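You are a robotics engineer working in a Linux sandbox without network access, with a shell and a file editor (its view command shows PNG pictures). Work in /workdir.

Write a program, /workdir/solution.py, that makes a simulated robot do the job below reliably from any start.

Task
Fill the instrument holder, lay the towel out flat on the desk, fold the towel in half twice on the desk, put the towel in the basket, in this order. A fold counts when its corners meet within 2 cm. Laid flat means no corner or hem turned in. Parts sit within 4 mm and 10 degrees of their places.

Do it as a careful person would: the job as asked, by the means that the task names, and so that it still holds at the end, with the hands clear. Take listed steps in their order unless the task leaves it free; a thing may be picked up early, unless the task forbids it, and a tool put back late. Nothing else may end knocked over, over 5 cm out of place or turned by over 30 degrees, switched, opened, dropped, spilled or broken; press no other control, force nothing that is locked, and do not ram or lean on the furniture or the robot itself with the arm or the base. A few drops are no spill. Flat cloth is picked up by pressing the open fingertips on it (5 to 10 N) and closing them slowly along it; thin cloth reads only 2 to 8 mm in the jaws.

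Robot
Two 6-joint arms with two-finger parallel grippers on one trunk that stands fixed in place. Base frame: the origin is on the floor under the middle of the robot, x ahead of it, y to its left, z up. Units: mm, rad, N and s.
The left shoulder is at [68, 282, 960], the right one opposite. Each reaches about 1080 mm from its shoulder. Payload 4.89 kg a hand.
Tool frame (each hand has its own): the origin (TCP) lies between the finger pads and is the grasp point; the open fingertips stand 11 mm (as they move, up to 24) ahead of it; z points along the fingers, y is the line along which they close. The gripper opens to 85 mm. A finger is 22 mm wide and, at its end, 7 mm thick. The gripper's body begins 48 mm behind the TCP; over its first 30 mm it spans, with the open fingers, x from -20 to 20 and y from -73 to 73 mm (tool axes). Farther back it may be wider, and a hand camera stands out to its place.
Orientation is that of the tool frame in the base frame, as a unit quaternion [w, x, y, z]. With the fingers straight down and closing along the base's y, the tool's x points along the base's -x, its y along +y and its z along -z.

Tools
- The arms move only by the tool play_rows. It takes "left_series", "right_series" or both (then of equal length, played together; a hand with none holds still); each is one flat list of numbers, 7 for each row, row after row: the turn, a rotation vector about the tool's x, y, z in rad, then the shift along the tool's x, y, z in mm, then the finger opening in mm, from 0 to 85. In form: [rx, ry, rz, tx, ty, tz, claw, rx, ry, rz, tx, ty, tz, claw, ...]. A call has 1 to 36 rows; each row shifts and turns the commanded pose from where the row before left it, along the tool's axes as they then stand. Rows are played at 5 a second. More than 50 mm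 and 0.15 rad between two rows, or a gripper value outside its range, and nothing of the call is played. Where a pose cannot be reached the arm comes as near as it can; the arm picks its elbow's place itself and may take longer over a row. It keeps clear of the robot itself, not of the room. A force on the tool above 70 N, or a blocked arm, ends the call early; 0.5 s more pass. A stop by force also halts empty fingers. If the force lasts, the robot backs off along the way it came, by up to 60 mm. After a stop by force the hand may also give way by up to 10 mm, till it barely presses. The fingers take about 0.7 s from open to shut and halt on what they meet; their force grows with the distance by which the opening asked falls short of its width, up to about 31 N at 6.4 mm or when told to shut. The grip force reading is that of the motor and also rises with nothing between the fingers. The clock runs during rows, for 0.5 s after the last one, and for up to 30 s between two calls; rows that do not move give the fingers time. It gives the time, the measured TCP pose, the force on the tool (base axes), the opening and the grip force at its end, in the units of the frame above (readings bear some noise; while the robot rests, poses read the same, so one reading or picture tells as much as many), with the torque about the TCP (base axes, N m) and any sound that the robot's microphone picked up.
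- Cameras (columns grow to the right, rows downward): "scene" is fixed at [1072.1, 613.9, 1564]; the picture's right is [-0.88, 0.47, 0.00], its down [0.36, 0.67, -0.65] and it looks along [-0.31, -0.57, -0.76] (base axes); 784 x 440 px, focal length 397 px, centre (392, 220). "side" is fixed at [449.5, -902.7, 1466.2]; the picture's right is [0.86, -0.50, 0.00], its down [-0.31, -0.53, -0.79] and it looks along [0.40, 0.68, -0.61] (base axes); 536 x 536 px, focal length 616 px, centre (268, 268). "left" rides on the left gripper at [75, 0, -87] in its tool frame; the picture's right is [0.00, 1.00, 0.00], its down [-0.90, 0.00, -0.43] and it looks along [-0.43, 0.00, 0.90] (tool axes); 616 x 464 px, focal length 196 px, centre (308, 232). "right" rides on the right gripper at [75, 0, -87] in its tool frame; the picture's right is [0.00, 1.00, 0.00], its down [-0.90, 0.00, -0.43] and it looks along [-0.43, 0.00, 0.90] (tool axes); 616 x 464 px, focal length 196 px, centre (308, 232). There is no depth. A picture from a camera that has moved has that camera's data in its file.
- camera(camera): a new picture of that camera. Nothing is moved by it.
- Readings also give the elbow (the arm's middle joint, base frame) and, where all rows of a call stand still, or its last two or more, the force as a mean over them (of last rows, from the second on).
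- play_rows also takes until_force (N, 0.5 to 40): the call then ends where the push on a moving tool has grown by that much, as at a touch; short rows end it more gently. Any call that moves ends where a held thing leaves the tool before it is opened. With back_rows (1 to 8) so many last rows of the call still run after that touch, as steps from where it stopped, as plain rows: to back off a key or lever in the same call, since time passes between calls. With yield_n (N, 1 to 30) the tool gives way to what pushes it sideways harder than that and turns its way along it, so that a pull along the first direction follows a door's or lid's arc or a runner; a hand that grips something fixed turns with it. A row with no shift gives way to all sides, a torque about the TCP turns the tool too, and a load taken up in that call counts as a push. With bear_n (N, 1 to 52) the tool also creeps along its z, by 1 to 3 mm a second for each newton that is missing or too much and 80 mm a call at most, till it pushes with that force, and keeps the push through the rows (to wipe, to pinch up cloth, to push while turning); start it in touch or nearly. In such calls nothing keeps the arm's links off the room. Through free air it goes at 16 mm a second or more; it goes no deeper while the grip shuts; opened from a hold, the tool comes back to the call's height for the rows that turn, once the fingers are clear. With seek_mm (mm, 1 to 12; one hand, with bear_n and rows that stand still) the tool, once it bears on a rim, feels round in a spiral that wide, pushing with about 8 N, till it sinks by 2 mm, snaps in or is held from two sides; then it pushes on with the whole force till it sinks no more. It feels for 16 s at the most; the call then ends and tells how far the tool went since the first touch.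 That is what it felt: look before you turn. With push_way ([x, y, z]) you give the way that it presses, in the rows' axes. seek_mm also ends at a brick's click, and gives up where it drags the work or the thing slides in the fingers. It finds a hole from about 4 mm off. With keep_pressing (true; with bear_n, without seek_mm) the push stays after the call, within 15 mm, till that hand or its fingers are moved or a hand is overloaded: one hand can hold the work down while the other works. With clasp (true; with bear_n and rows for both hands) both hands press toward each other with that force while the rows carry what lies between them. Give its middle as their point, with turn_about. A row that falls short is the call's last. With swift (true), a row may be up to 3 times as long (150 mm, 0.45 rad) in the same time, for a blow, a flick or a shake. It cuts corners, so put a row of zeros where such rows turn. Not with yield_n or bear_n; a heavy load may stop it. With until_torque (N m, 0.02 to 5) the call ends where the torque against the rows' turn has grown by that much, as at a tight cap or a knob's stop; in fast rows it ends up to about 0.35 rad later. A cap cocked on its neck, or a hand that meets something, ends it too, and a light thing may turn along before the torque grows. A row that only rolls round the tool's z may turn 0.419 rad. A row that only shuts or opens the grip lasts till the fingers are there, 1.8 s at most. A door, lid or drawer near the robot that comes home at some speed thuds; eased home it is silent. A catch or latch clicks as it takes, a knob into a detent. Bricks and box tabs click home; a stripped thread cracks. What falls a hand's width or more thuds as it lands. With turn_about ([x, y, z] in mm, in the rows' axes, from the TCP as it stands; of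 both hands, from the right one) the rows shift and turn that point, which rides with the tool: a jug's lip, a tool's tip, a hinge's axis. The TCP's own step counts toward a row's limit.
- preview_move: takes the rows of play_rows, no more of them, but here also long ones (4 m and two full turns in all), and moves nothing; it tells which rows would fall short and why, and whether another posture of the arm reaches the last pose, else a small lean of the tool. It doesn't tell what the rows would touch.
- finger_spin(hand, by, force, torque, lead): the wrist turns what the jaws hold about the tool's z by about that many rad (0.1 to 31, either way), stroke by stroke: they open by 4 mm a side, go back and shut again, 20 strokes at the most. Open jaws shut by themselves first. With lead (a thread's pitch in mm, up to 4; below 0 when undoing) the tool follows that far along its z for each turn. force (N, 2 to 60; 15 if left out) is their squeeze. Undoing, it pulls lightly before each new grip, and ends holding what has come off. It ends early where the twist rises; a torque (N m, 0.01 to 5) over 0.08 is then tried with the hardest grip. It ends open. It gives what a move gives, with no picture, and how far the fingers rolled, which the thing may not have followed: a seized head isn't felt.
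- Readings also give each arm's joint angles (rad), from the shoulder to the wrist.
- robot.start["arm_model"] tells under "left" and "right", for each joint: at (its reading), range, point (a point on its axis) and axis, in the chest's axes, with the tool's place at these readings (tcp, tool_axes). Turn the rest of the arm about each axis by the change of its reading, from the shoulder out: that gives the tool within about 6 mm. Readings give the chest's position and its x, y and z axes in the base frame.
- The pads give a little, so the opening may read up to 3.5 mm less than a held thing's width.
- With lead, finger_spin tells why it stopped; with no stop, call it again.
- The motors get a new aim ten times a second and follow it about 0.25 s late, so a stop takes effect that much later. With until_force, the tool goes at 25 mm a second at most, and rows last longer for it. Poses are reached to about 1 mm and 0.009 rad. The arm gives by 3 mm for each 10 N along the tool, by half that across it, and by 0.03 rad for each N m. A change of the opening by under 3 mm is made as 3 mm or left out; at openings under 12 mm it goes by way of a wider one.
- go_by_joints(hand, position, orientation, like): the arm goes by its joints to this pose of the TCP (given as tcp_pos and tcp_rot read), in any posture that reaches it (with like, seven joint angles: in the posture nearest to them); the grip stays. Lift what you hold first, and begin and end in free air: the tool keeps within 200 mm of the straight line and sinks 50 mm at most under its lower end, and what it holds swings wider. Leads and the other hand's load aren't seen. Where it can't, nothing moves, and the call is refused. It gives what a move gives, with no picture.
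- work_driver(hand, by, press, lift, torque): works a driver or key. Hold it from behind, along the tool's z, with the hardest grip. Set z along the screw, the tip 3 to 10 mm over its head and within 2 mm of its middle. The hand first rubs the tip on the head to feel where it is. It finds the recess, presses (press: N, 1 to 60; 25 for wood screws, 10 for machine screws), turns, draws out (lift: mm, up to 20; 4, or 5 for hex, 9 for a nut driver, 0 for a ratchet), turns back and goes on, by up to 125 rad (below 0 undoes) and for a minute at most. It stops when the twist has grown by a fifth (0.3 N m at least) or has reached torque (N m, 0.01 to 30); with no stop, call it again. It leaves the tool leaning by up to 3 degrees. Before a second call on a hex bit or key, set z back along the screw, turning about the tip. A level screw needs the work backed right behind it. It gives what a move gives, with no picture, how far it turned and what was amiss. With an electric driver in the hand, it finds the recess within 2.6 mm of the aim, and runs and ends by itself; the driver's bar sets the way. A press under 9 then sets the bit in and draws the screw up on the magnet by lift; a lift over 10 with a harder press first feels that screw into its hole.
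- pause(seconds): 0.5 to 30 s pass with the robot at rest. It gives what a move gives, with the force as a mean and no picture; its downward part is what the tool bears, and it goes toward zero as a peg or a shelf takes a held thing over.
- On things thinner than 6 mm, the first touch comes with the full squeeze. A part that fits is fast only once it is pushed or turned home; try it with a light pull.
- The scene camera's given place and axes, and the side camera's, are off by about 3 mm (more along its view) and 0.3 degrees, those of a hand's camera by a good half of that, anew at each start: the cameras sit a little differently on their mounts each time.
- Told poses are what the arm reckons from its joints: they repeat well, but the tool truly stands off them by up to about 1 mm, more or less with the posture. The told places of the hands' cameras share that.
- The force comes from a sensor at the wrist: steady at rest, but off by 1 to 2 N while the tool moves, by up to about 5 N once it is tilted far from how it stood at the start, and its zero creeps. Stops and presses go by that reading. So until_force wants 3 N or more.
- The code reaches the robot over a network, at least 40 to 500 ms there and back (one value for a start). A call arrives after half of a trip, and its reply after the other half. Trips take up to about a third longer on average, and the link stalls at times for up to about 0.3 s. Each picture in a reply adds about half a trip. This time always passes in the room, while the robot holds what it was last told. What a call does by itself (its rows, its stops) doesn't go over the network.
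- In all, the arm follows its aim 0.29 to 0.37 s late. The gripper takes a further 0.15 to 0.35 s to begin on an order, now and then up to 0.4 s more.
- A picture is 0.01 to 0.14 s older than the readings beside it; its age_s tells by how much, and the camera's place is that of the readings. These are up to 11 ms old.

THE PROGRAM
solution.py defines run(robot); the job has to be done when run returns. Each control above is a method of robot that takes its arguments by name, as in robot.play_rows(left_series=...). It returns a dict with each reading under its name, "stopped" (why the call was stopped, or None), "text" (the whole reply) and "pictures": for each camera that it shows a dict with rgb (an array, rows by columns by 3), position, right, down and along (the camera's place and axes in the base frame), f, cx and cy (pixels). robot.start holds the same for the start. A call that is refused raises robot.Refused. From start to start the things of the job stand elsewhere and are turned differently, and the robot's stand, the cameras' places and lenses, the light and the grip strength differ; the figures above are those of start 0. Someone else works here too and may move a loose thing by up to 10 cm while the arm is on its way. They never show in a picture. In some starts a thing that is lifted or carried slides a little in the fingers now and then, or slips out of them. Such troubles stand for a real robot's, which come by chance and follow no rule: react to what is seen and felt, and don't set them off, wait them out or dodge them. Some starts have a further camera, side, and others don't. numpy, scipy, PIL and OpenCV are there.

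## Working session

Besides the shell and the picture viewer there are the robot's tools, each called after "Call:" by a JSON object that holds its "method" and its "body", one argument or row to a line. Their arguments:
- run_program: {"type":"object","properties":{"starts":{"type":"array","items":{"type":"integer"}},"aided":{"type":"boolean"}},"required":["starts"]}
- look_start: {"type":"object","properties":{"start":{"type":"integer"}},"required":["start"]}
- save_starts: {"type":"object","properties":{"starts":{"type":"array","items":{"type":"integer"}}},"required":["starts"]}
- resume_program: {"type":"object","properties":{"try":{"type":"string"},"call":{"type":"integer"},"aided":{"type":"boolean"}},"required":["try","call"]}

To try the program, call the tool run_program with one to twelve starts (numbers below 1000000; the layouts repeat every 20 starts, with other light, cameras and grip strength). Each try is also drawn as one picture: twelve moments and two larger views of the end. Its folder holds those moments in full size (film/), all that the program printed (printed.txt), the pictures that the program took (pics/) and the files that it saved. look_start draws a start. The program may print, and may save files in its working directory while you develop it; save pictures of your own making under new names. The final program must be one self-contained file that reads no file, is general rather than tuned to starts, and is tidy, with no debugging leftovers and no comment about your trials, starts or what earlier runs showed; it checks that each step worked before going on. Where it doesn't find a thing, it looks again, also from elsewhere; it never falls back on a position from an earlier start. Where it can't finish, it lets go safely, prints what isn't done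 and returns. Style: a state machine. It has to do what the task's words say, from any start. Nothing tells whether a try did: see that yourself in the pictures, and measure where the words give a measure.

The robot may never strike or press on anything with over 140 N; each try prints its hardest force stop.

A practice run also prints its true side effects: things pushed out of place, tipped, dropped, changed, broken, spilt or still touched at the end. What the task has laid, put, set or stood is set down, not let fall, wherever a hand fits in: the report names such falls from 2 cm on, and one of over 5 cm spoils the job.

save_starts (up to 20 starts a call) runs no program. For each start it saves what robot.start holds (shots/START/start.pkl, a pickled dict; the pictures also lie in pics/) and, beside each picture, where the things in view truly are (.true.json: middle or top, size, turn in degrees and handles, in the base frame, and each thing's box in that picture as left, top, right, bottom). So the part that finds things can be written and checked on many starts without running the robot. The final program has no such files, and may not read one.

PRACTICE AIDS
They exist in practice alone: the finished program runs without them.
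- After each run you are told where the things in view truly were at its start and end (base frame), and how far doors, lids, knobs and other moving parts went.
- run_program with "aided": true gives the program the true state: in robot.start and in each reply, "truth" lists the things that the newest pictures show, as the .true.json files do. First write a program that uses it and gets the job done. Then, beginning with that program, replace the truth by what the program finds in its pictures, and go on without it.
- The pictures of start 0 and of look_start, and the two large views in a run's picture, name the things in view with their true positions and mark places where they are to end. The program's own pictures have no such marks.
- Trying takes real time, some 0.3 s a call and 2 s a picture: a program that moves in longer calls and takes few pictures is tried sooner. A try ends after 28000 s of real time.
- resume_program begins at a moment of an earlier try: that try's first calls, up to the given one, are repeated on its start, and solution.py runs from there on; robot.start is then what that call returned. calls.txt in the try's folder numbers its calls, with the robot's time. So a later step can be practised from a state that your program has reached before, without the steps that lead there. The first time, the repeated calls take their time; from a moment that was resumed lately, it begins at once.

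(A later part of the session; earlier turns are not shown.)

View /workdir/runs/048_start311/film.png

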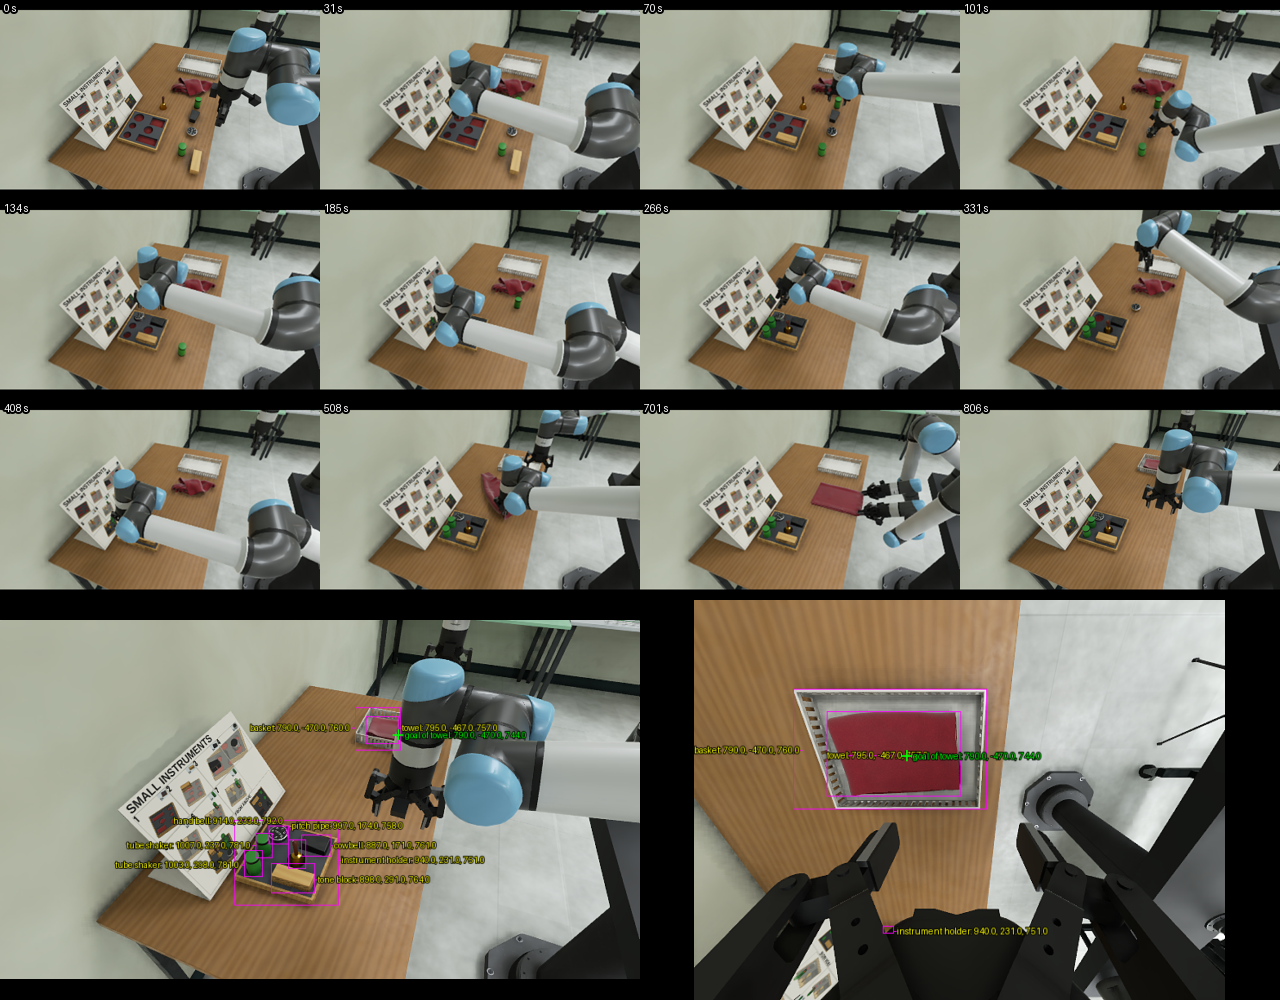

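View /workdir/runs/048_start308/film.png

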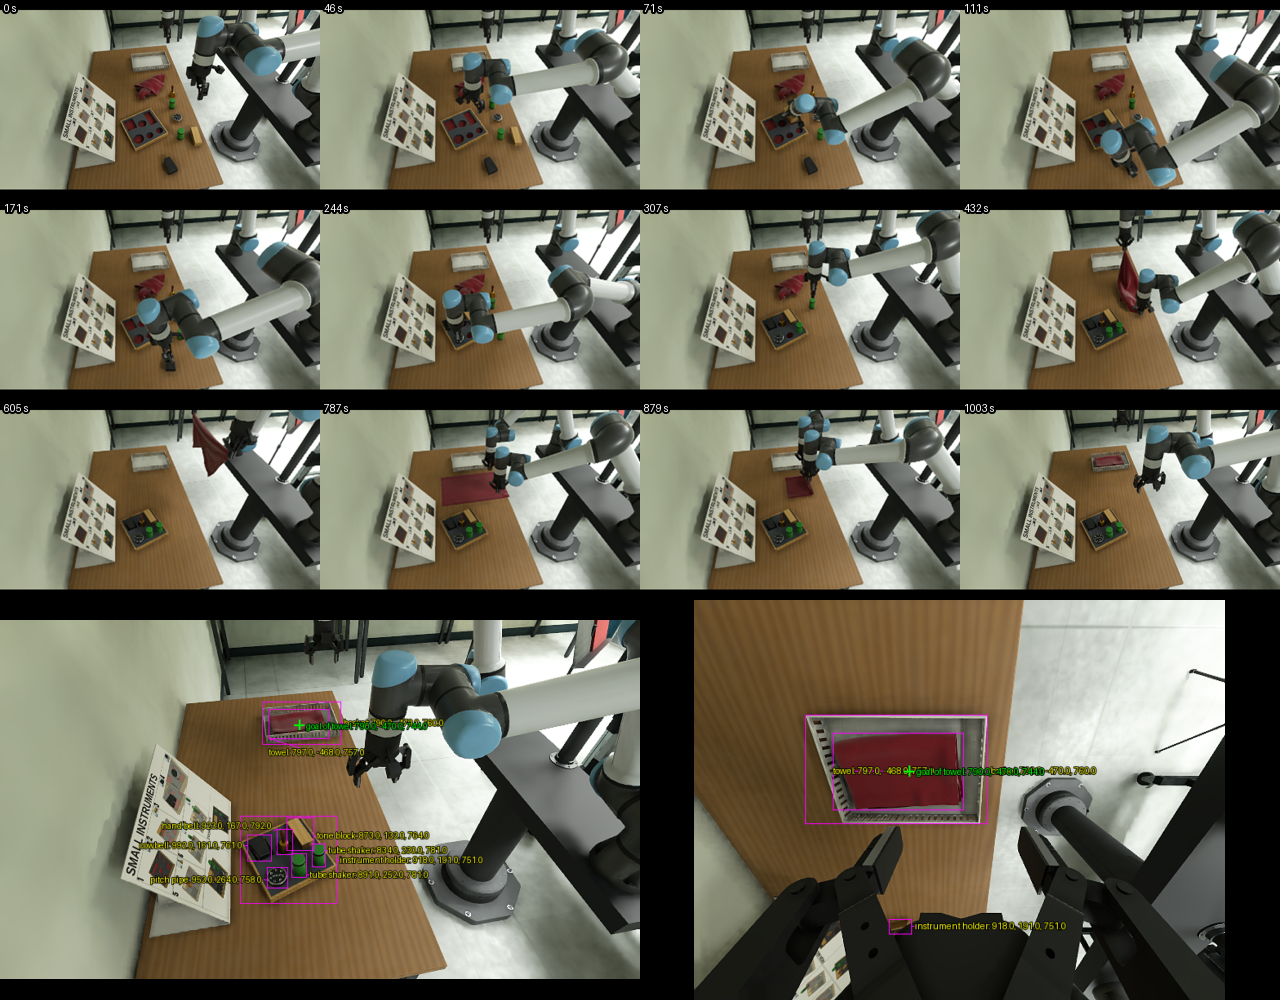

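```bash
cd /workdir; cmp solution.py runs/048_start300/solution.py && cmp solution.py runs/047_start290/solution.py && echo "same file in both runs"; grep -v "^Done" runs/047_start*/printed.txt runs/048_start*/printed.txt | cut -c1-130; python3 -m pyflakes solution.py 2>&1 | head -3
```

```text
same file in both runs
runs/047_start274/printed.txt:pick part: the tube shaker is not where it was
runs/047_start275/printed.txt:check flat: the towel does not lie flat
runs/047_start276/printed.txt:pick part: the fingers met something on the way to the cowbell
runs/047_start276/printed.txt:check flat: the towel does not lie flat
runs/047_start279/printed.txt:check flat: the towel does not lie flat
runs/047_start281/printed.txt:pick part: the fingers met something on the way to the tube shaker
runs/047_start281/printed.txt:check flat: the towel does not lie flat
runs/047_start289/printed.txt:place part: a move ended early: stopped in row 6 (left hand): the held thing left the tool; the comm
runs/047_start290/printed.txt:place part: a move ended early: stopped in row 7 (left hand): the held thing left the tool; the comm
runs/047_start290/printed.txt:place part: a move ended early: stopped in row 19 (left hand): the held thing left the tool; the com
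runs/048_start300/printed.txt:check flat: the towel does not lie flat
runs/048_start304/printed.txt:check flat: the towel does not lie flat
runs/048_start306/printed.txt:pick part: the tone block is not where it was
runs/048_start308/printed.txt:place part: a move ended early: stopped in row 9 (left hand): the held thing left the tool; the comm
runs/048_start308/printed.txt:check flat: the towel does not lie flat
runs/048_start311/printed.txt:place part: a move ended early: stopped in row 22 (left hand): the held thing left the tool; the com
runs/048_start311/printed.txt:place part: the pitch pipe does not go into its pocket
runs/048_start325/printed.txt:place part: the tone block rests on the rim of its pocket
python3.13: No module named pyflakes
```

```bash
cd /workdir; sed -n 690,770p solution.py; sed -n 980,1400p solution.py
```

```text
            guess = upright(grid.xy[cell], support, yaws[np.argmax([layer[cell] for layer in scores])])
            yield fit_part(views, kind, guess @ rest, perched, symmetry)


def spot_cocked(views, holder, number):
    """Likely poses of a round part that leans in this pocket, with one side of its foot on the rim."""
    kind, seat = Holder.kinds[number], Holder.seat(holder, number)
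    tilt = np.arcsin(Holder.depth / np.ptp(kind.shape.corners[:, 0]))
    for way in circle(1, 12) if len(kind.turns) >= ROUND else ():
        leaning = pose(at(4 * way, Holder.depth / 2), turn(-tilt * at(across(way), 0.0)))
        yield fit_part(views, kind, seat @ leaning, True, ROUND)


def fit_part(views, kind, guess, perched, symmetry):
    """The part as the pictures show it near this pose; one that is perched may lie askew."""
    freedom = (4, 4, 4 * perched, 0.15 * perched, 0.15 * perched, 0.1 * (symmetry != ROUND))
    place, agreement = fit_pose(views, kind.shape, guess, freedom, reaches=(5, 4, 4, 3, 2, 2))
    return Part(kind, place, freedom, agreement * colour_share(views, kind, place, perched) - 0.04 * perched)


def colour_share(views, kind, place, on_foam):
    """From 0.3 to 1: how well the pictures show this kind's colour within a part at this place."""
    colour = "wood" if on_foam and kind.colour == "pale wood" else kind.colour
    body = kind.shape.pieces[0]
    points = apply(place, np.vstack([body + (body.mean(0) - body) * share for share in (0.3, 0.6)]))
    seen = sum(sample(view.free, view.project(points)).sum() for view in views)
    own = sum(sample(view.free * view.colour(colour), view.project(points)).sum() for view in views)
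    return 0.3 + 0.7 * ramp(own / max(seen, 1), 0.1, 0.6)


def spot_parts(views, grid, holder, filled, strays=False):
    """The parts that are not yet in their pockets; strays may lie toppled or on top of the holder."""
    empty = [number for number in range(len(Holder.kinds)) if number not in filled]
    wanted = [Holder.kinds[number] for number in empty]
    beside = outside(grid.xy, footprint(holder, box_outline(*Holder.size)))
    paper = ndimage.uniform_filter(grid.colour(views, "white", holder[2, 3]), (5, 80))
    on_desk = (beside > 5) & (paper < 0.4)  # the white card bears pictures of the parts
    supports = [(on_desk, 0, False)] + strays * [(beside < 0, 10, True), (beside < 25, 21, True)]
    options = [part for kind in dict.fromkeys(wanted) for way in kind.rests[:1 + strays]
               for allowed, height, perched in supports
               for part in spot_kind(views, grid, allowed, kind, way, holder[2, 3] + height, perched)]
    options += [part for number in empty if strays for part in spot_cocked(views, holder, number)]
    parts, taken = [], [Holder.seat(holder, number)[:3, 3] for number in filled]
    for part in sorted(options, key=lambda option: -option.score):
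        apart = all(dist(part.middle, other) > 28 for other in taken)
        if part.score > 0.55 and part.kind in wanted and apart:
            wanted.remove(part.kind)
            parts.append(part)
            taken.append(part.middle)
    return parts


def seated(views, holder, number):
    """Whether the pictures show this pocket with its part lying level on its floor."""
    kind, seat = Holder.kinds[number], Holder.seat(holder, number)
    place, agreement = fit_pose(views, kind.shape, seat, (1, 1, 3, 0.05, 0.05, 0), reaches=(5, 4, 3, 2, 2))
    foot = at(Holder.pockets[number][2], 0.0)
    raised = (apply(place, foot) - apply(seat, foot))[:, 2].max()
    return agreement * colour_share(views, kind, place, True) > 0.45 and raised < 7


# ------------------------------------------------------------------ the towel in pictures

class Corner:
    """A tip of the towel's outline.  'merit' is high for a clean, square corner of one layer."""

    def __init__(self, place, edges, merit):
        self.place, self.edges, self.merit = place, edges, merit
        self.inward = unit(edges[0] + edges[1])


def fit_line(points):
    """A point of the best line through the points, and its direction from first to last."""
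    middle = points.mean(0)
    way = np.linalg.svd(points - middle, full_matrices=False)[2][0]
    return middle, way if way @ (points[-1] - points[0]) > 0 else -way


def crossing(first, second):
    (a, u), (b, v) = first, second
    return a + u * ((b - a) @ across(v)) / (u @ across(v) or 1e-6)

class Desk:
    """The desk and the places of the things on it, as last seen."""

    def __init__(self, rig):
        self.rig = rig
        self.z = 740.0  # any desk's usual height, until this one has been felt
        self.edge = self.holder = self.basket = None
        self.loose = []      # the parts outside their pockets
        self.heap = []       # the crumpled towel, as a thing
        self.filled = set()  # numbers of the pockets that hold their part

    def things(self, but=()):
        """Corner points of the convex pieces of all that stands on the desk."""
        placed = [(part.kind.shape, part.place) for part in self.loose]
        placed += [(Holder.kinds[number].shape, Holder.seat(self.holder, number)) for number in self.filled]
        placed += [(Holder.shape, self.holder), (Basket.walls, self.basket)]
        return [apply(place, piece) for shape, place in placed
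                if place is not None and all(place is not other for other in but) for piece in shape.pieces]

    def free_spot(self, near):
        """A place with room all round, well within the left hand's reach."""
        spots = Grid((self.edge + 90, -50), (self.edge + 250, 450), 15).xy.reshape(-1, 2)
        room = np.min([outside(spots, hull_of(thing)) for thing in self.things() + self.heap], 0)
        return spots[(np.minimum(room, 100) - 0.05 * dist(spots, near)).argmax()]

    def sweep(self, attempt=0):
        """Pictures from high above the left half of the desk; each attempt sees it from elsewhere."""
        x, z, yaw = ((800, 1000, 0.0), (780, 1060, -0.6), (820, 1030, 0.6))[attempt % 3]
        views = []
        for y in sorted((420, 200, -20), reverse=bool(self.rig.where("left")[1] > 200)):
            self.rig.claw["left"] = OPEN
            self.rig.travel({"left": pose((x, y, z), pointing(yaw))}, self.z + 180)
            views.append(self.rig.look("left"))
        return views

    def circle_holder(self, yaws):
        """Close pictures of the holder from these sides."""
        rig, views = self.rig, []
        rig.claw["left"] = OPEN
        for yaw in yaws:
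            above = at(self.holder[:2, 3] + 35 * towards(yaw) - (35, 0), self.z + 160)
            rig.travel({"left": rig.arms["left"].leaned(pose(above, pointing(yaw)))}, self.z + 160)
            views.append(rig.look("left"))
        return views

    def find_holder(self, views, spread=(6, 6, 0, 0, 0, 0.1)):
        """Update the holder's pose; search the whole desk if it is not where it was."""
        model = Holder(self.filled)
        agreement = 0
        if self.holder is not None:
            place, agreement = fit_pose(views, model, self.holder, spread)
        if agreement < 0.5:
            guess = spot_holder(views, LEFT_HALF, self.z, self.filled)
            place, agreement = fit_pose(views, model, guess, spread)
        if agreement < 0.4:
            raise Setback("the holder is not in view")
        self.holder = place

    def find_basket(self, views):
        place, agreement = spot_basket(views, RIGHT_HALF, self.z)
        if agreement < 0.4:
            raise Setback("the basket is not in view")
        self.basket = place

    def find_parts(self, views, strays=False):
        """Update the loose parts, and the bulk of the towel, which they are to be carried clear of."""
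        self.loose = spot_parts(views, LEFT_HALF, self.holder, self.filled, strays)
        red = LEFT_HALF.colour(views, "towel", self.z + 20) > 0.8
        red &= outside(LEFT_HALF.xy, footprint(self.holder, box_outline(*Holder.size))) > 0
        bulk = LEFT_HALF.xy[ndimage.binary_erosion(red, iterations=6)]
        self.heap = [at(bulk, self.z + 55)] if len(bulk) > 100 else []

    def feel_height(self, views):
        """Touch a bare spot of the desk with the shut fingers."""
        rig = self.rig
        bare = ndimage.binary_closing(LEFT_HALF.colour(views, "desk", self.z) > 0.8, iterations=1)
        for thing in self.things():
            bare &= outside(LEFT_HALF.xy, hull_of(thing)) > 10
        room = np.minimum(ndimage.distance_transform_edt(bare) * LEFT_HALF.step, 70)
        room[dist(LEFT_HALF.xy, rig.arms["left"].base) > 870] = 0
        spot = LEFT_HALF.xy.reshape(-1, 2)[(room - 0.02 * dist(LEFT_HALF.xy, self.holder[:3, 3])).argmax()]
        space, hand, spot = Space(self.things()), hand_points(0), at(spot, self.z + fingertip(0))
        goal = max((pose(spot, pointing(yaw)) for yaw in (0, 0.8, -0.8, 1.6, -1.6)),
                   key=lambda option: space.room(apply(option, hand)))
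        rig.claw["left"] = 0.0
        rig.travel({"left": shifted(goal, 30 * UP)}, self.z + 180)
        if not rig.go("left", shifted(goal, -20 * UP), step=3, until_force=4):
            raise Setback("the desk was not felt")
        rig.rest()
        z = rig.where("left")[2] - fingertip(0)
        rig.go("left", at_height(goal, self.z + 160))
        if abs(z - self.z) > 15:
            raise Setback("something other than the desk was felt")
        self.z, self.holder = z, at_height(self.holder, z)

    def survey(self, attempt):
        """State: find the holder and the desk's height, and how the left camera sits on its mount."""
        rig = self.rig
        views = self.sweep(attempt)
        self.find_holder(views, (6, 6, 10, 0, 0, 0.1))
        self.z = self.holder[2, 3]
        self.find_parts(views)
        self.feel_height(views)
        near = self.circle_holder((1.5, 0, -1.5, -2.6))
        mount, holder, agreement = calibrate(views[1:2] + near, self.holder)
        if agreement < 0.7:
            raise Setback("the pictures of the holder do not agree")
        rig.mount["left"], self.holder = mount, holder
        for view in views:
            view.camera = view.told @ mount
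        self.edge = spot_edge(views, self.z)
        self.find_parts(views)
        return "pick part"


# ------------------------------------------------------------------- filling the holder

class Grasp:
    """The hand's pose in the part's frame, and the part's turns at which it is taken and seated.

    Without a turn for the seat, the grasp only serves to bring the part to a handier place.
    """

    def __init__(self, hold, width, opening, taken=np.eye(4), seated=None):
        self.hold, self.width, self.opening, self.taken, self.seated = hold, width, opening, taken, seated


class HolderWork:
    """The states in which the left hand sets the instruments into the holder."""
    # Offsets along the tool's x and y at which a pocket is tried, from the middle outwards.
    search = [(0, 0), (0, 0), (1.8, 0), (-1.8, 0), (0, 1.6), (0, -1.6), (3.4, 0), (-3.4, 0), (0, 0)]

    def __init__(self, rig, desk):
        self.rig, self.desk, self.arm = rig, desk, rig.arms["left"]
        self.number = self.kind = self.grasp = None
        self.gripped = self.held = None  # the part's pose in the tool frame when it was taken, and now
        self.slip = np.zeros(4)          # how it has slid since: down, sideways, round and against a pad
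        self.rest = None                 # a pose in which it would rest on the desk
        self.felt = set()                # numbers of the parts felt to stand on their pocket's floor

    def within_reach(self, place, hold):
        """The hand's pose for a part at this place; at the limit of reach the part tilts a little."""
        return self.arm.leaned(place @ hold, 5, pivot=place[:3, 3] + 8 * UP, most=0.2)

    def ease(self, place, hold, hand, space):
        """A score for holding a part so: it wants reach and room, and little turn of the wrist."""
        goal = place @ hold
        spare, roll, lowest = self.arm.posture(goal)
        if spare < -40 or goal[2, 2] > -0.45 or not self.arm.reaches(self.within_reach(place, hold), 4):
            return -1e3
        points = apply(goal, hand)
        return (space.room(points, 12) - 0.5 * abs(roll) - 10 * abs(goal[2, 1]) + 0.3 * min(spare - 12, 0)
                + min(points[:, 2].min() - self.desk.z, 0) + 0.1 * min(lowest - self.desk.z - 170, 0))

    def fetches(self, part, space):
        """Scores and grasps, across it or end to end, for a toppled part that cannot be set up at once."""
        kind = part.kind
        ways = [(kind.tip_level + 6, kind.grips[0][2]), (kind.shape.height / 2, kind.shape.height)] * 2
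        for quarter, (level, width) in enumerate(ways):
            if part.place[2, 2] < 0.7 and width < OPEN - 10:
                spot, opening = apply(part.place, level * UP), min(OPEN, width + 20)
                above = pose(spot, pointing(heading(part.place[:, 2]) + quarter * np.pi / 2))
                goal = self.arm.leaned(above @ pose((6 - fingertip(width)) * UP), pivot=spot)
                grasp = Grasp(inverse(part.place) @ goal, width, opening)
                yield self.ease(part.place, grasp.hold, hand_points(opening), space) - 22, grasp

    def plan(self, part):
        """The grasp with the most room both at the part and at its pocket."""
        desk, kind = self.desk, part.kind
        ends = ((part.place, Space(desk.things(but=[part.place]))),
                (Holder.seat(desk.holder, self.number), Space(desk.things(but=[part.place, desk.holder]))))
        best = max([(-100, None), *self.fetches(part, ends[0][1])], key=lambda option: option[0])
        for lean in sorted(np.arange(-0.9, 0.91, 0.15), key=abs):
            if best[0] > 11 - 8 * abs(lean):
                break
            for (yaw, along, width), gap in itertools.product(kind.grips, (24, 12)):
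                level = kind.tip_level + 6 * np.cos(lean) + 11 * abs(np.sin(lean))
                hold = pose((along, 0, level), pointing(yaw, lean)) @ pose((0, 0, 6 - fingertip(width)))
                scores = np.array([[self.ease(place @ spin, hold, hand, space) for spin in kind.turns]
                                   for (place, space), more in zip(ends, (gap, 10))
                                   for hand in [hand_points(min(OPEN, width + more))]])
                score = scores.max(1).min() - 8 * abs(lean) + 0.25 * (gap - 24) - 0.3 * along
                if score > best[0]:
                    best = score, Grasp(hold, width, min(OPEN, width + gap),
                                        *(kind.turns[index] for index in scores.argmax(1)))
        if best[1] is None:
            raise Setback("the %s is out of reach" % kind.name)
        return best[1]

    def refit(self, part):
        """Update the part's pose from a new picture; returns the hand's pose for taking it."""
        place, agreement = fit_pose([self.rig.look("left")], part.kind.shape, part.place,
                                    np.multiply(part.freedom, (1, 1, 0.2, 0.1, 0.1, 0.6)))
        if agreement < 0.5:
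            raise Setback("the %s is not where it was" % part.kind.name)
        part.place = place
        goal = place @ self.grasp.taken @ self.grasp.hold
        lowest = apply(goal, hand_points(self.grasp.width))[:, 2].min()
        return shifted(goal, UP * max(self.desk.z + 2 - lowest, 0))

    def pick(self, _):
        """State: take the next part in the order of the card."""
        rig, desk = self.rig, self.desk
        wanted = [(number, part) for number, kind in enumerate(Holder.kinds) if number not in desk.filled
                  for part in desk.loose if part.kind is kind]
        if not wanted:
            return "check holder"
        # A part that lies on the holder goes first, as it may cover a pocket.
        self.number, part = min(wanted, key=lambda pair: (
            not pair[1].freedom[2], pair[0], dist(pair[1].middle, desk.holder[:3, 3])))
        self.kind, self.held = part.kind, None
        self.grasp = grasp = self.plan(part)
        rig.claw["left"] = grasp.opening
        goal = part.place @ grasp.taken @ grasp.hold
        rig.travel({"left": at_height(goal, desk.z + 145)}, desk.z + 145)
        goal = self.refit(part)
        if rig.go("left", at_height(goal, desk.z + 135), goal, until_force=8, still=1):
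            raise Setback("the fingers met something on the way to the %s" % part.kind.name)
        rig.go("left", self.refit(part))
        rig.jaws(["left"], grasp.width - 4, rows=2)
        rig.jaws(["left"], 0.0)
        if not -5 < rig.width("left") - grasp.width < 4:
            raise Setback("the jaws did not close on the %s" % part.kind.name)
        seen, planned = inverse(rig.tool("left")) @ part.place @ grasp.taken, inverse(grasp.hold)
        self.gripped = pose((seen[0, 3], planned[1, 3], seen[2, 3]), planned)  # the jaws centre and square it
        self.held, self.slip = self.gripped, np.zeros(4)
        desk.loose.remove(part)
        if grasp.seated is None:  # it is most easily set up when it lies across the arm's reach
            rests = [pose(part.place[:3, 3], upright((0, 0), 0, yaw - heading(part.place[:, 2])) @ part.place)
                     for yaw in (1.7, -2.3)]
            self.rest = min(rests, key=lambda rest: abs(self.arm.posture(rest @ grasp.hold)[1]))
            return "put part aside"
        self.rest = at_height(desk.holder, desk.z) @ grasp.seated
        return "place part"

    def over_pocket(self, height):
        """The hand's pose with the held part's foot so high over the floor of its pocket."""
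        seat, hold = Holder.seat(self.desk.holder, self.number) @ self.grasp.seated, inverse(self.held)
        return self.within_reach(seat, hold) @ self.held @ pose(height * UP) @ hold

    def carry(self, goal):
        """Take the held part to the goal slowly and low, round the other things where it can."""
        rig, desk = self.rig, self.desk
        load = np.vstack([hand_points(self.grasp.width), apply(self.held, self.kind.shape.points[::3])])
        space = Space(desk.things() + desk.heap)
        start, middle = rig.route("left", goal, 0)[:2]
        may_slide = self.kind.shape.height - self.kind.tip_level - 3 - self.slip[0]
        best = (np.inf, None)
        for aside in [(0, 0), *circle(60, 8), *circle(130, 8)]:
            via = shifted(middle, at(aside, 0.0))
            if np.any(aside) and (via[0, 3] < desk.edge + 50 or not self.arm.reaches(via)):
                continue
            way = [blend(a, b, share) for a, b in ((start, via), (via, goal))
                   for share in np.linspace(0, 1, 4 + int(dist(a[:3, 3], b[:3, 3]) / 24))[:-1]] + [goal]
            points = [apply(station, load) for station in way]
            heights = [station[2, 3] + max(space.lift(cloud, 10, max(may_slide, 17)),
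                                           desk.z + 25 - cloud[:, 2].min())
                       for station, cloud in zip(way, points)]
            heights = ndimage.maximum_filter1d(heights, 3)
            cost = sum(heights - goal[2, 3] + 20)
            if cost < best[0]:
                best = cost, [at_height(station, z) for station, z in zip(way, heights)]
        rig.go("left", shifted(start, 8 * UP), *best[1], goal, step=26, still=1)

    def aim(self):
        """Look at the holder and at the held part, which may have slid; tells if the holder has moved."""
        view, before = self.rig.look("left"), self.desk.holder
        pads, down = pose(UP * (fingertip(self.grasp.width) - 8)), -view.tool[2, :3]
        in_camera = inverse(view.camera) @ view.tool
        rocks = self.kind is BELL  # the pads do not square a tapered handle

        def slid(numbers):
            shift = numbers[0] * down + (numbers[1], 0, 0)
            return pads @ nudge([*shift, numbers[3], numbers[2], 0]) @ inverse(pads)

        def fit(guess):
            found, agreement = align(
                [view], self.kind.shape, lambda four, _: in_camera @ slid(four + guess) @ self.gripped,
                (1.5, 0.25, 0.01, 0.005 * rocks), reaches=(10, 8, 6, 4, 3, 2, 2))
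            return agreement - abs(guess - self.slip) @ (0.012, 0.03, 0, 1), tuple(found + guess)

        agreement, numbers = fit(self.slip)
        if agreement < 0.66:  # the rim of a round pocket would pass for a round part that slid sideways
            sideways = (0, 4, -4) if len(self.kind.turns) < ROUND else (0,)
            tilts = (0, 0.04, -0.04) if rocks else (0,)
            agreement, numbers = max(map(fit, itertools.product(range(0, 25, 5), sideways, (0,), tilts)))
        if agreement > 0.45:
            self.slip = np.maximum(numbers, (-1, -5, -1, -1))
            self.held = slid(self.slip) @ self.gripped
        view.free *= 1 - view.shadow(apply(view.tool @ self.held, self.kind.shape.corners), grow=3)
        self.desk.find_holder([view])
        if agreement < 0.3:
            self.held = slid((15, 0, 0, 0)) @ self.gripped
            raise Setback("the %s has turned in the fingers" % self.kind.name)
        return dist(before[:3, 3], self.desk.holder[:3, 3]) > 5

    def place(self, _):
        """State: carry the part over its pocket, lower it by feel and let go once it sits."""
        rig = self.rig
        for _ in range(3):
            self.carry(self.over_pocket(Holder.depth + 14))
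            if not self.aim():
                break
        rim = Holder.depth  # a part that has slid down in the fingers meets rim and floor sooner
        for offset in self.search:
            aside = at(self.over_pocket(0)[:2, :2] @ offset, 0.0)
            rig.go("left", shifted(self.over_pocket(Holder.depth + 4), aside), step=8, until_force=5, still=1)
            rig.go("left", shifted(self.over_pocket(-2), aside), step=2, until_force=4)
            above = rig.where("left")[2] - self.over_pocket(0)[2, 3]
            if rig.width("left") < self.grasp.width - 7:
                raise Setback("the %s slipped out of the fingers" % self.kind.name)
            if above < max(9.5, rim - 8):
                break
            rim = max(rim, above)
            rig.go("left", self.over_pocket(Holder.depth + 12), step=8, still=1)
            self.aim()
        else:
            raise Setback("the %s does not go into its pocket" % self.kind.name)
        rig.jaws(["left"], min(OPEN, self.grasp.width + 10), still=2)
        rig.go("left", shifted(rig.tool("left"), 35 * UP), step=15)
        if above < 2.5 and self.slip[0] < 3:
            self.felt.add(self.number)
        if not self.is_home(self.number):
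            raise Setback("the %s rests on the rim of its pocket" % self.kind.name)
        self.desk.filled.add(self.number)
        return "pick part"

    def is_home(self, number):
        """Unless it is known, touch the part's top to tell; a part that stands proud is eased in."""
        if number in self.felt:
            return True
        rig, space, hand = self.rig, Space(self.desk.things()), hand_points(0)
        top = apply(Holder.seat(self.desk.holder, number), UP * Holder.kinds[number].shape.height)
        options = [self.arm.leaned(pose(top + fingertip(0) * UP, pointing(yaw)), 8, pivot=top)
                   for yaw in np.arange(-2.4, 1.7, 0.4)]
        goal = max(options, key=lambda option: space.room(apply(option, hand[hand[:, 2] < 0]), 15)
                   - np.linalg.norm(rotvec(inverse(option) @ rig.tool("left"))))
        goal = shifted(goal, (top[2] - apply(goal, hand)[:, 2].min()) * UP)
        rig.claw["left"] = 0.0
        rig.travel({"left": shifted(goal, 18 * UP)}, self.desk.z + 140)
        touched = rig.go("left", shifted(goal, -6 * UP), step=3, until_force=4)
        if rig.where("left")[2] - goal[2, 3] > 3.5:
            rig.go("left", *(shifted(rig.tool("left"), at(aside, 0.0)) for aside in [*circle(4, 12), (0, 0)]),
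                   still=5, bear_n=5)
        if touched and abs(rig.where("left")[2] - goal[2, 3]) <= 3.5:
            self.felt.add(number)
        rig.go("left", shifted(goal, 35 * UP), step=15)
        return number in self.felt

    def put_aside(self, _):
        """State: take a held part to a free spot of the desk, where it can be grasped afresh."""
        if self.rig.holds("left") and self.held is not None:
            spot = at(self.desk.free_spot(self.rig.where("left")), self.rest[2, 3] + 25)
            self.carry(pose(spot, self.rest) @ inverse(self.held))
        return "set part down"

    def let_go(self, _):
        """State: set down what the hand holds, and lift the hand clear."""
        rig = self.rig
        if rig.claw["left"] == 0:  # a part that got away may have knocked the others
            self.felt.clear()
        if rig.holds("left"):
            rig.go("left", at_height(rig.tool("left"), self.desk.z + 15), step=5, until_force=5)
        rig.jaws(["left"], min(OPEN, rig.width("left") + 14), still=2)
        rig.go("left", at_height(rig.tool("left"), max(rig.where("left")[2], self.desk.z + 160)))
        return "check holder"

    def check(self, attempt):
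        """State: see which pockets hold their part, and where the other parts are."""
        desk = self.desk
        views = desk.sweep(attempt)
        desk.find_holder(views)
        near = desk.circle_holder((1.3, -1.3))
        desk.find_holder(near)
        desk.filled = {number for number in range(len(Holder.kinds))
                       if seated(views[1:2] + near, desk.holder, number)}
        desk.find_parts(views + near, strays=True)
        if len(desk.filled) == len(Holder.kinds):
            desk.filled = set(filter(self.is_home, desk.filled))
            desk.find_parts(views + near, strays=True)
        missing = [kind.name for number, kind in enumerate(Holder.kinds) if number not in desk.filled]
        if missing and not desk.loose:
            raise Setback("not found: " + ", ".join(missing))
        return "pick part" if missing else "review"


# --------------------------------------------------------------------- handling the towel

class TowelHands:
    """What the hands can do with cloth: look at it, pinch, hang, stretch, slide and clamp it."""
    overhangs = {1: 13.0, 2: 21.0, 4: 20.0}  # of a hem of so many layers that is to be clamped
    inset = 22.0                             # of the clamping fingers from the hem's ends

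    def __init__(self, rig, desk):
        self.rig, self.desk = rig, desk
        self.bounds = self.lane = None  # y of the sides and middle of the strip between basket and holder
        self.yaw = {}  # at which each hand's corner opens towards the other hand
        self.layers = 1

    def tip(self, hand, xy, height, yaw=None, lean=0.0, lean_to=0.0):
        """The pose with the shut fingertips at this place; by default the camera is on the outside."""
        point = at(xy, self.desk.z + height)
        way = pointing(-SIDE[hand] * np.pi / 2 if yaw is None else yaw, lean, lean_to)
        return self.rig.arms[hand].leaned(pose(point, way) @ pose(-fingertip(0) * UP), 8, pivot=point)

    def bearing(self, hand, xy, height, turned=0.0, lean=0.0):
        """The like pose for a hand that holds a corner."""
        return self.tip(hand, xy, height, self.yaw[hand] + turned, lean)

    def pair(self, xy, gap, height, turned=(0.0, 0.0), lean=0.0, skew=0.0):
        """Such poses for both hands, side by side, with the middle between them at xy."""
        half = gap / 2 * across(towards(skew))
        return {hand: self.bearing(hand, xy + side * half, height, own + skew, lean)
                for (hand, side), own in zip(SIDE.items(), turned)}

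    def fingers(self, hand):
        return apply(self.rig.tool(hand), fingertip(0) * UP)

    def gap(self):
        return np.linalg.norm(self.fingers("left") - self.fingers("right"))
```

```bash
cd /workdir; awk '{printf "%s:%s:%s  ", $1,$2,substr($4,1,3)}' runs/048_start311/calls.txt | cut -c1-4600; echo; ls runs/048_start311/pics/*.png | xargs -n1 basename | sed 's/.png//' | tr '\n' ' ' | cut -c1-2500; cat dev/mont.py
```

```text
1:2.5:pla  2:2.5:cam  3:5.1:pla  4:5.1:cam  5:7.7:pla  6:7.7:cam  7:17.5:pla  8:20.4:pla  9:21.5:pau  10:22.9:pla  11:27.4:pla  12:27.4:cam  13:31.2:pla  14:31.3:cam  15:35.0:pla  16:35.0:cam  17:38.0:pla  18:38.0:cam  19:44.5:pla  20:44.6:cam  21:49.6:pla  22:49.7:cam  23:50.6:pla  24:52.3:pla  25:53.5:pla  26:59.0:pla  27:59.1:cam  28:60.4:pla  29:63.6:pla  30:65.3:pla  31:66.5:pla  32:70.5:pla  33:70.5:cam  34:75.8:pla  35:75.8:cam  36:76.8:pla  37:78.6:pla  38:79.9:pla  39:85.3:pla  40:85.4:cam  41:86.8:pla  42:89.4:pla  43:91.1:pla  44:92.3:pla  45:95.4:pla  46:95.4:cam  47:100.8:pla  48:100.8:cam  49:101.8:pla  50:103.4:pla  51:104.7:pla  52:110.0:pla  53:115.1:pla  54:116.8:pla  55:118.0:pla  56:120.5:pla  57:120.5:cam  58:123.1:pla  59:123.1:cam  60:125.7:pla  61:125.7:cam  62:129.1:pla  63:129.1:cam  64:134.5:pla  65:134.5:cam  66:148.5:pla  67:148.5:cam  68:151.8:pla  69:151.9:cam  70:152.8:pla  71:154.3:pla  72:155.5:pla  73:160.1:pla  74:160.2:cam  75:161.5:pla  76:164.2:pla  77:165.8:pla  78:167.1:pla  79:169.9:pla  80:170.0:cam  81:174.2:pla  82:174.3:cam  83:175.2:pla  84:176.8:pla  85:178.1:pla  86:184.6:pla  87:184.6:cam  88:186.0:pla  89:188.9:pla  90:190.6:pla  91:191.9:pla  92:195.6:pla  93:195.7:cam  94:199.9:pla  95:199.9:cam  96:200.8:pla  97:202.5:pla  98:203.7:pla  99:210.8:pla  100:210.9:cam  101:212.2:pla  102:215.4:pla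  103:217.0:pla  104:218.3:pla  105:221.3:pla  106:221.4:cam  107:224.1:pla  108:224.2:cam  109:226.7:pla  110:226.8:cam  111:231.0:pla  112:231.1:cam  113:236.4:pla  114:236.4:cam  115:239.8:pla  116:242.0:pla  117:243.2:pla  118:245.5:pla  119:247.7:pla  120:249.0:pla  121:251.5:pla  122:253.3:pla  123:257.5:pla  124:258.6:pla  125:266.3:pla  126:266.3:cam  127:271.1:pla  128:271.2:cam  129:272.1:pla  130:273.9:pla  131:275.2:pla  132:278.0:pla  133:278.1:cam  134:279.4:pla  135:281.2:pla  136:282.5:pla  137:282.5:cam  138:283.9:pla  139:285.7:pla  140:287.0:pla  141:287.0:cam  142:288.4:pla  143:290.1:pla  144:291.4:pla  145:291.4:cam  146:292.8:pla  147:294.7:pla  148:296.0:pla  149:296.0:cam  150:297.4:pla  151:299.3:pla  152:300.6:pla  153:300.6:cam  154:302.0:pla  155:303.9:pla  156:305.2:pla  157:305.2:cam  158:306.7:pla  159:308.3:pla  160:309.6:pla  161:309.6:cam  162:310.9:pla  163:312.9:pla  164:314.2:pla  165:314.2:cam  166:315.6:pla  167:317.3:pla  168:318.5:pla  169:318.6:cam  170:323.3:pla  171:325.3:pla  172:327.1:pla  173:328.4:pla  174:330.8:pla  175:330.9:cam  176:333.4:pla  177:333.5:cam  178:336.0:pla  179:336.1:cam  180:338.6:pla  181:338.6:cam  182:344.0:pla  183:344.0:cam  184:348.9:pla  185:349.0:cam  186:354.3:pla  187:354.4:cam  188:355.3:pla  189:357.0:pla  190:358.8:pla  191:363.6:pla  192:363.7:cam  193:365.1:pla  194:367.8:pla  195:369.4:pla  196:370.7:pla  197:373.9:pla  198:374.0:cam  199:376.5:pla  200:376.6:cam  201:379.1:pla  202:379.2:cam  203:382.5:pla  204:382.6:cam  205:387.9:pla  206:387.9:cam  207:391.7:pla  208:394.0:pla  209:395.2:pla  210:397.5:pla  211:399.7:pla  212:400.9:pla  213:402.8:pla  214:405.0:pla  215:406.3:pla  216:408.3:pla  217:410.8:pla  218:412.1:pla  219:413.8:pla  220:415.9:pla  221:417.2:pla  222:420.5:pla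  223:420.6:cam  224:422.7:pla  225:422.7:cam  226:426.8:pla  227:426.9:cam  228:429.0:pla  229:429.1:cam  230:432.1:pla  231:432.1:cam  232:434.9:pla  233:438.0:pla  234:441.5:pla  235:443.9:pla  236:445.5:pla  237:450.6:pla  238:456.1:pla  239:461.9:pla  240:466.4:pla  241:466.4:cam  242:469.5:pla  243:472.4:pla  244:476.4:pla  245:478.5:pla  246:482.4:pla  247:489.4:pla  248:492.3:pla  249:497.4:pla  250:498.9:pla  251:500.5:pla  252:502.4:pla  253:508.5:pla  254:508.5:cam  255:512.7:pla  256:515.7:pla  257:519.6:pla  258:521.7:pla  259:526.4:pla  260:529.7:pla  261:533.1:pla  262:539.1:pla  263:540.7:pla  264:542.4:pla  265:545.9:pla  266:545.9:cam  267:548.5:pla  268:548.6:cam  269:552.3:pla  270:553.7:pla  271:555.0:pla  272:556.9:pla  273:558.1:pla  274:560.8:pla  275:560.9:cam  276:564.4:pla  277:566.1:pla  278:567.4:pla  279:568.4:pla  280:569.7:pla  281:572.5:pla  282:572.6:cam  283:576.1:pla  284:578.0:pla  285:580.5:pla  286:582.5:pla  287:587.2:pla  288:589.6:pla  289:593.0:pla  290:598.9:pla  291:600.4:pla  292:602.2:pla  293:605.7:pla  294:605.7:cam  295:610.4:pla  296:612.1:pla  297:613.3:pla  298:615.0:pla  299:616.3:pla  300:619.8:pla  301:619.8:cam  302:622.4:pla  303:622.4:cam  304:626.0:pla  305:627.5:pla  306:628.7:pla  307:630.0:pla  308:631.0:pla  309:633.7:pla  310:633.8:cam  311:637.3:pla  312:639.2:pla  313:641.6:pla  314:646.2:pla  315:646.3:cam  316:646.4:cam  317:650.2:pla  318:6

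000_left 000_right 000_scene 000_side 002_left 005_left 007_left 015_left 018_left 020_left 023_left 026_left 029_left 035_left 043_left 046_left 052_left 059_left 062_left 073_left 076_left 078_left 080_left 083_left 086_left 088_left 094_left 101_left 103_left 109_left 116_left 118_left 124_left 130_left 133_left 135_left 137_left 140_left 154_left 156_left 161_left 166_left 170_left 174_left 178_left 183_left 187_left 191_left 196_left 200_left 207_left 209_left 211_left 213_left 215_left 218_left 220_left 225_left 232_left 234_left 236_left 238_left 241_left 259_right 261_right 263_right 265_right 268_right 279_left 294_right 307_right 309_right 316_right 324_right 337_right 344_right 346_right 354_right 359_left 360_right 362_left 363_right 368_right 370_right 378_right 385_right 391_left 392_right 394_left 395_right 400_right 402_right 409_right 417_right 423_right 431_right 433_left 435_left 437_left 439_left 441_left 
import sys,cv2,numpy as np,pickle
def load(f):
    if f.endswith('.pkl'): return np.ascontiguousarray(pickle.load(open(f,'rb'))['rgb'][:,:,::-1])
    return cv2.imread(f)
def mont(ims,cols,out,labels=None,scale=1):
    H=max(i.shape[0] for i in ims); W=max(i.shape[1] for i in ims)
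    rows=(len(ims)+cols-1)//cols
    M=np.zeros((rows*H,cols*W,3),np.uint8)
    for k,i in enumerate(ims):
        if i.ndim==2: i=cv2.cvtColor(i,cv2.COLOR_GRAY2BGR)
        y,x=k//cols*H,k%cols*W; M[y:y+i.shape[0],x:x+i.shape[1]]=i
        if labels: cv2.putText(M,labels[k],(x+4,y+int(14/min(1,scale))),0,0.5/min(1,scale),(0,255,255),1 if scale>0.7 else 2)
    if scale!=1: M=cv2.resize(M,None,fx=scale,fy=scale,interpolation=cv2.INTER_AREA if scale<1 else cv2.INTER_CUBIC)
    cv2.imwrite(out,M)
if __name__=='__main__':
    out,cols,scale=sys.argv[1],int(sys.argv[2]),float(sys.argv[3]); fs=sys.argv[4:]
    mont([load(f) for f in fs],cols,out,['/'.join(f.split('/')[-2:])[-36:] for f in fs],scale)
```

```bash
cd /workdir; P=runs/048_start311/pics; python3 dev/mont.py v/a.png 3 0.85 $P/083_left.png $P/086_left.png $P/140_left.png $P/156_left.png $P/161_left.png $P/166_left.png $P/196_left.png $P/200_left.png $P/225_left.png
```

```text
(no output)
```

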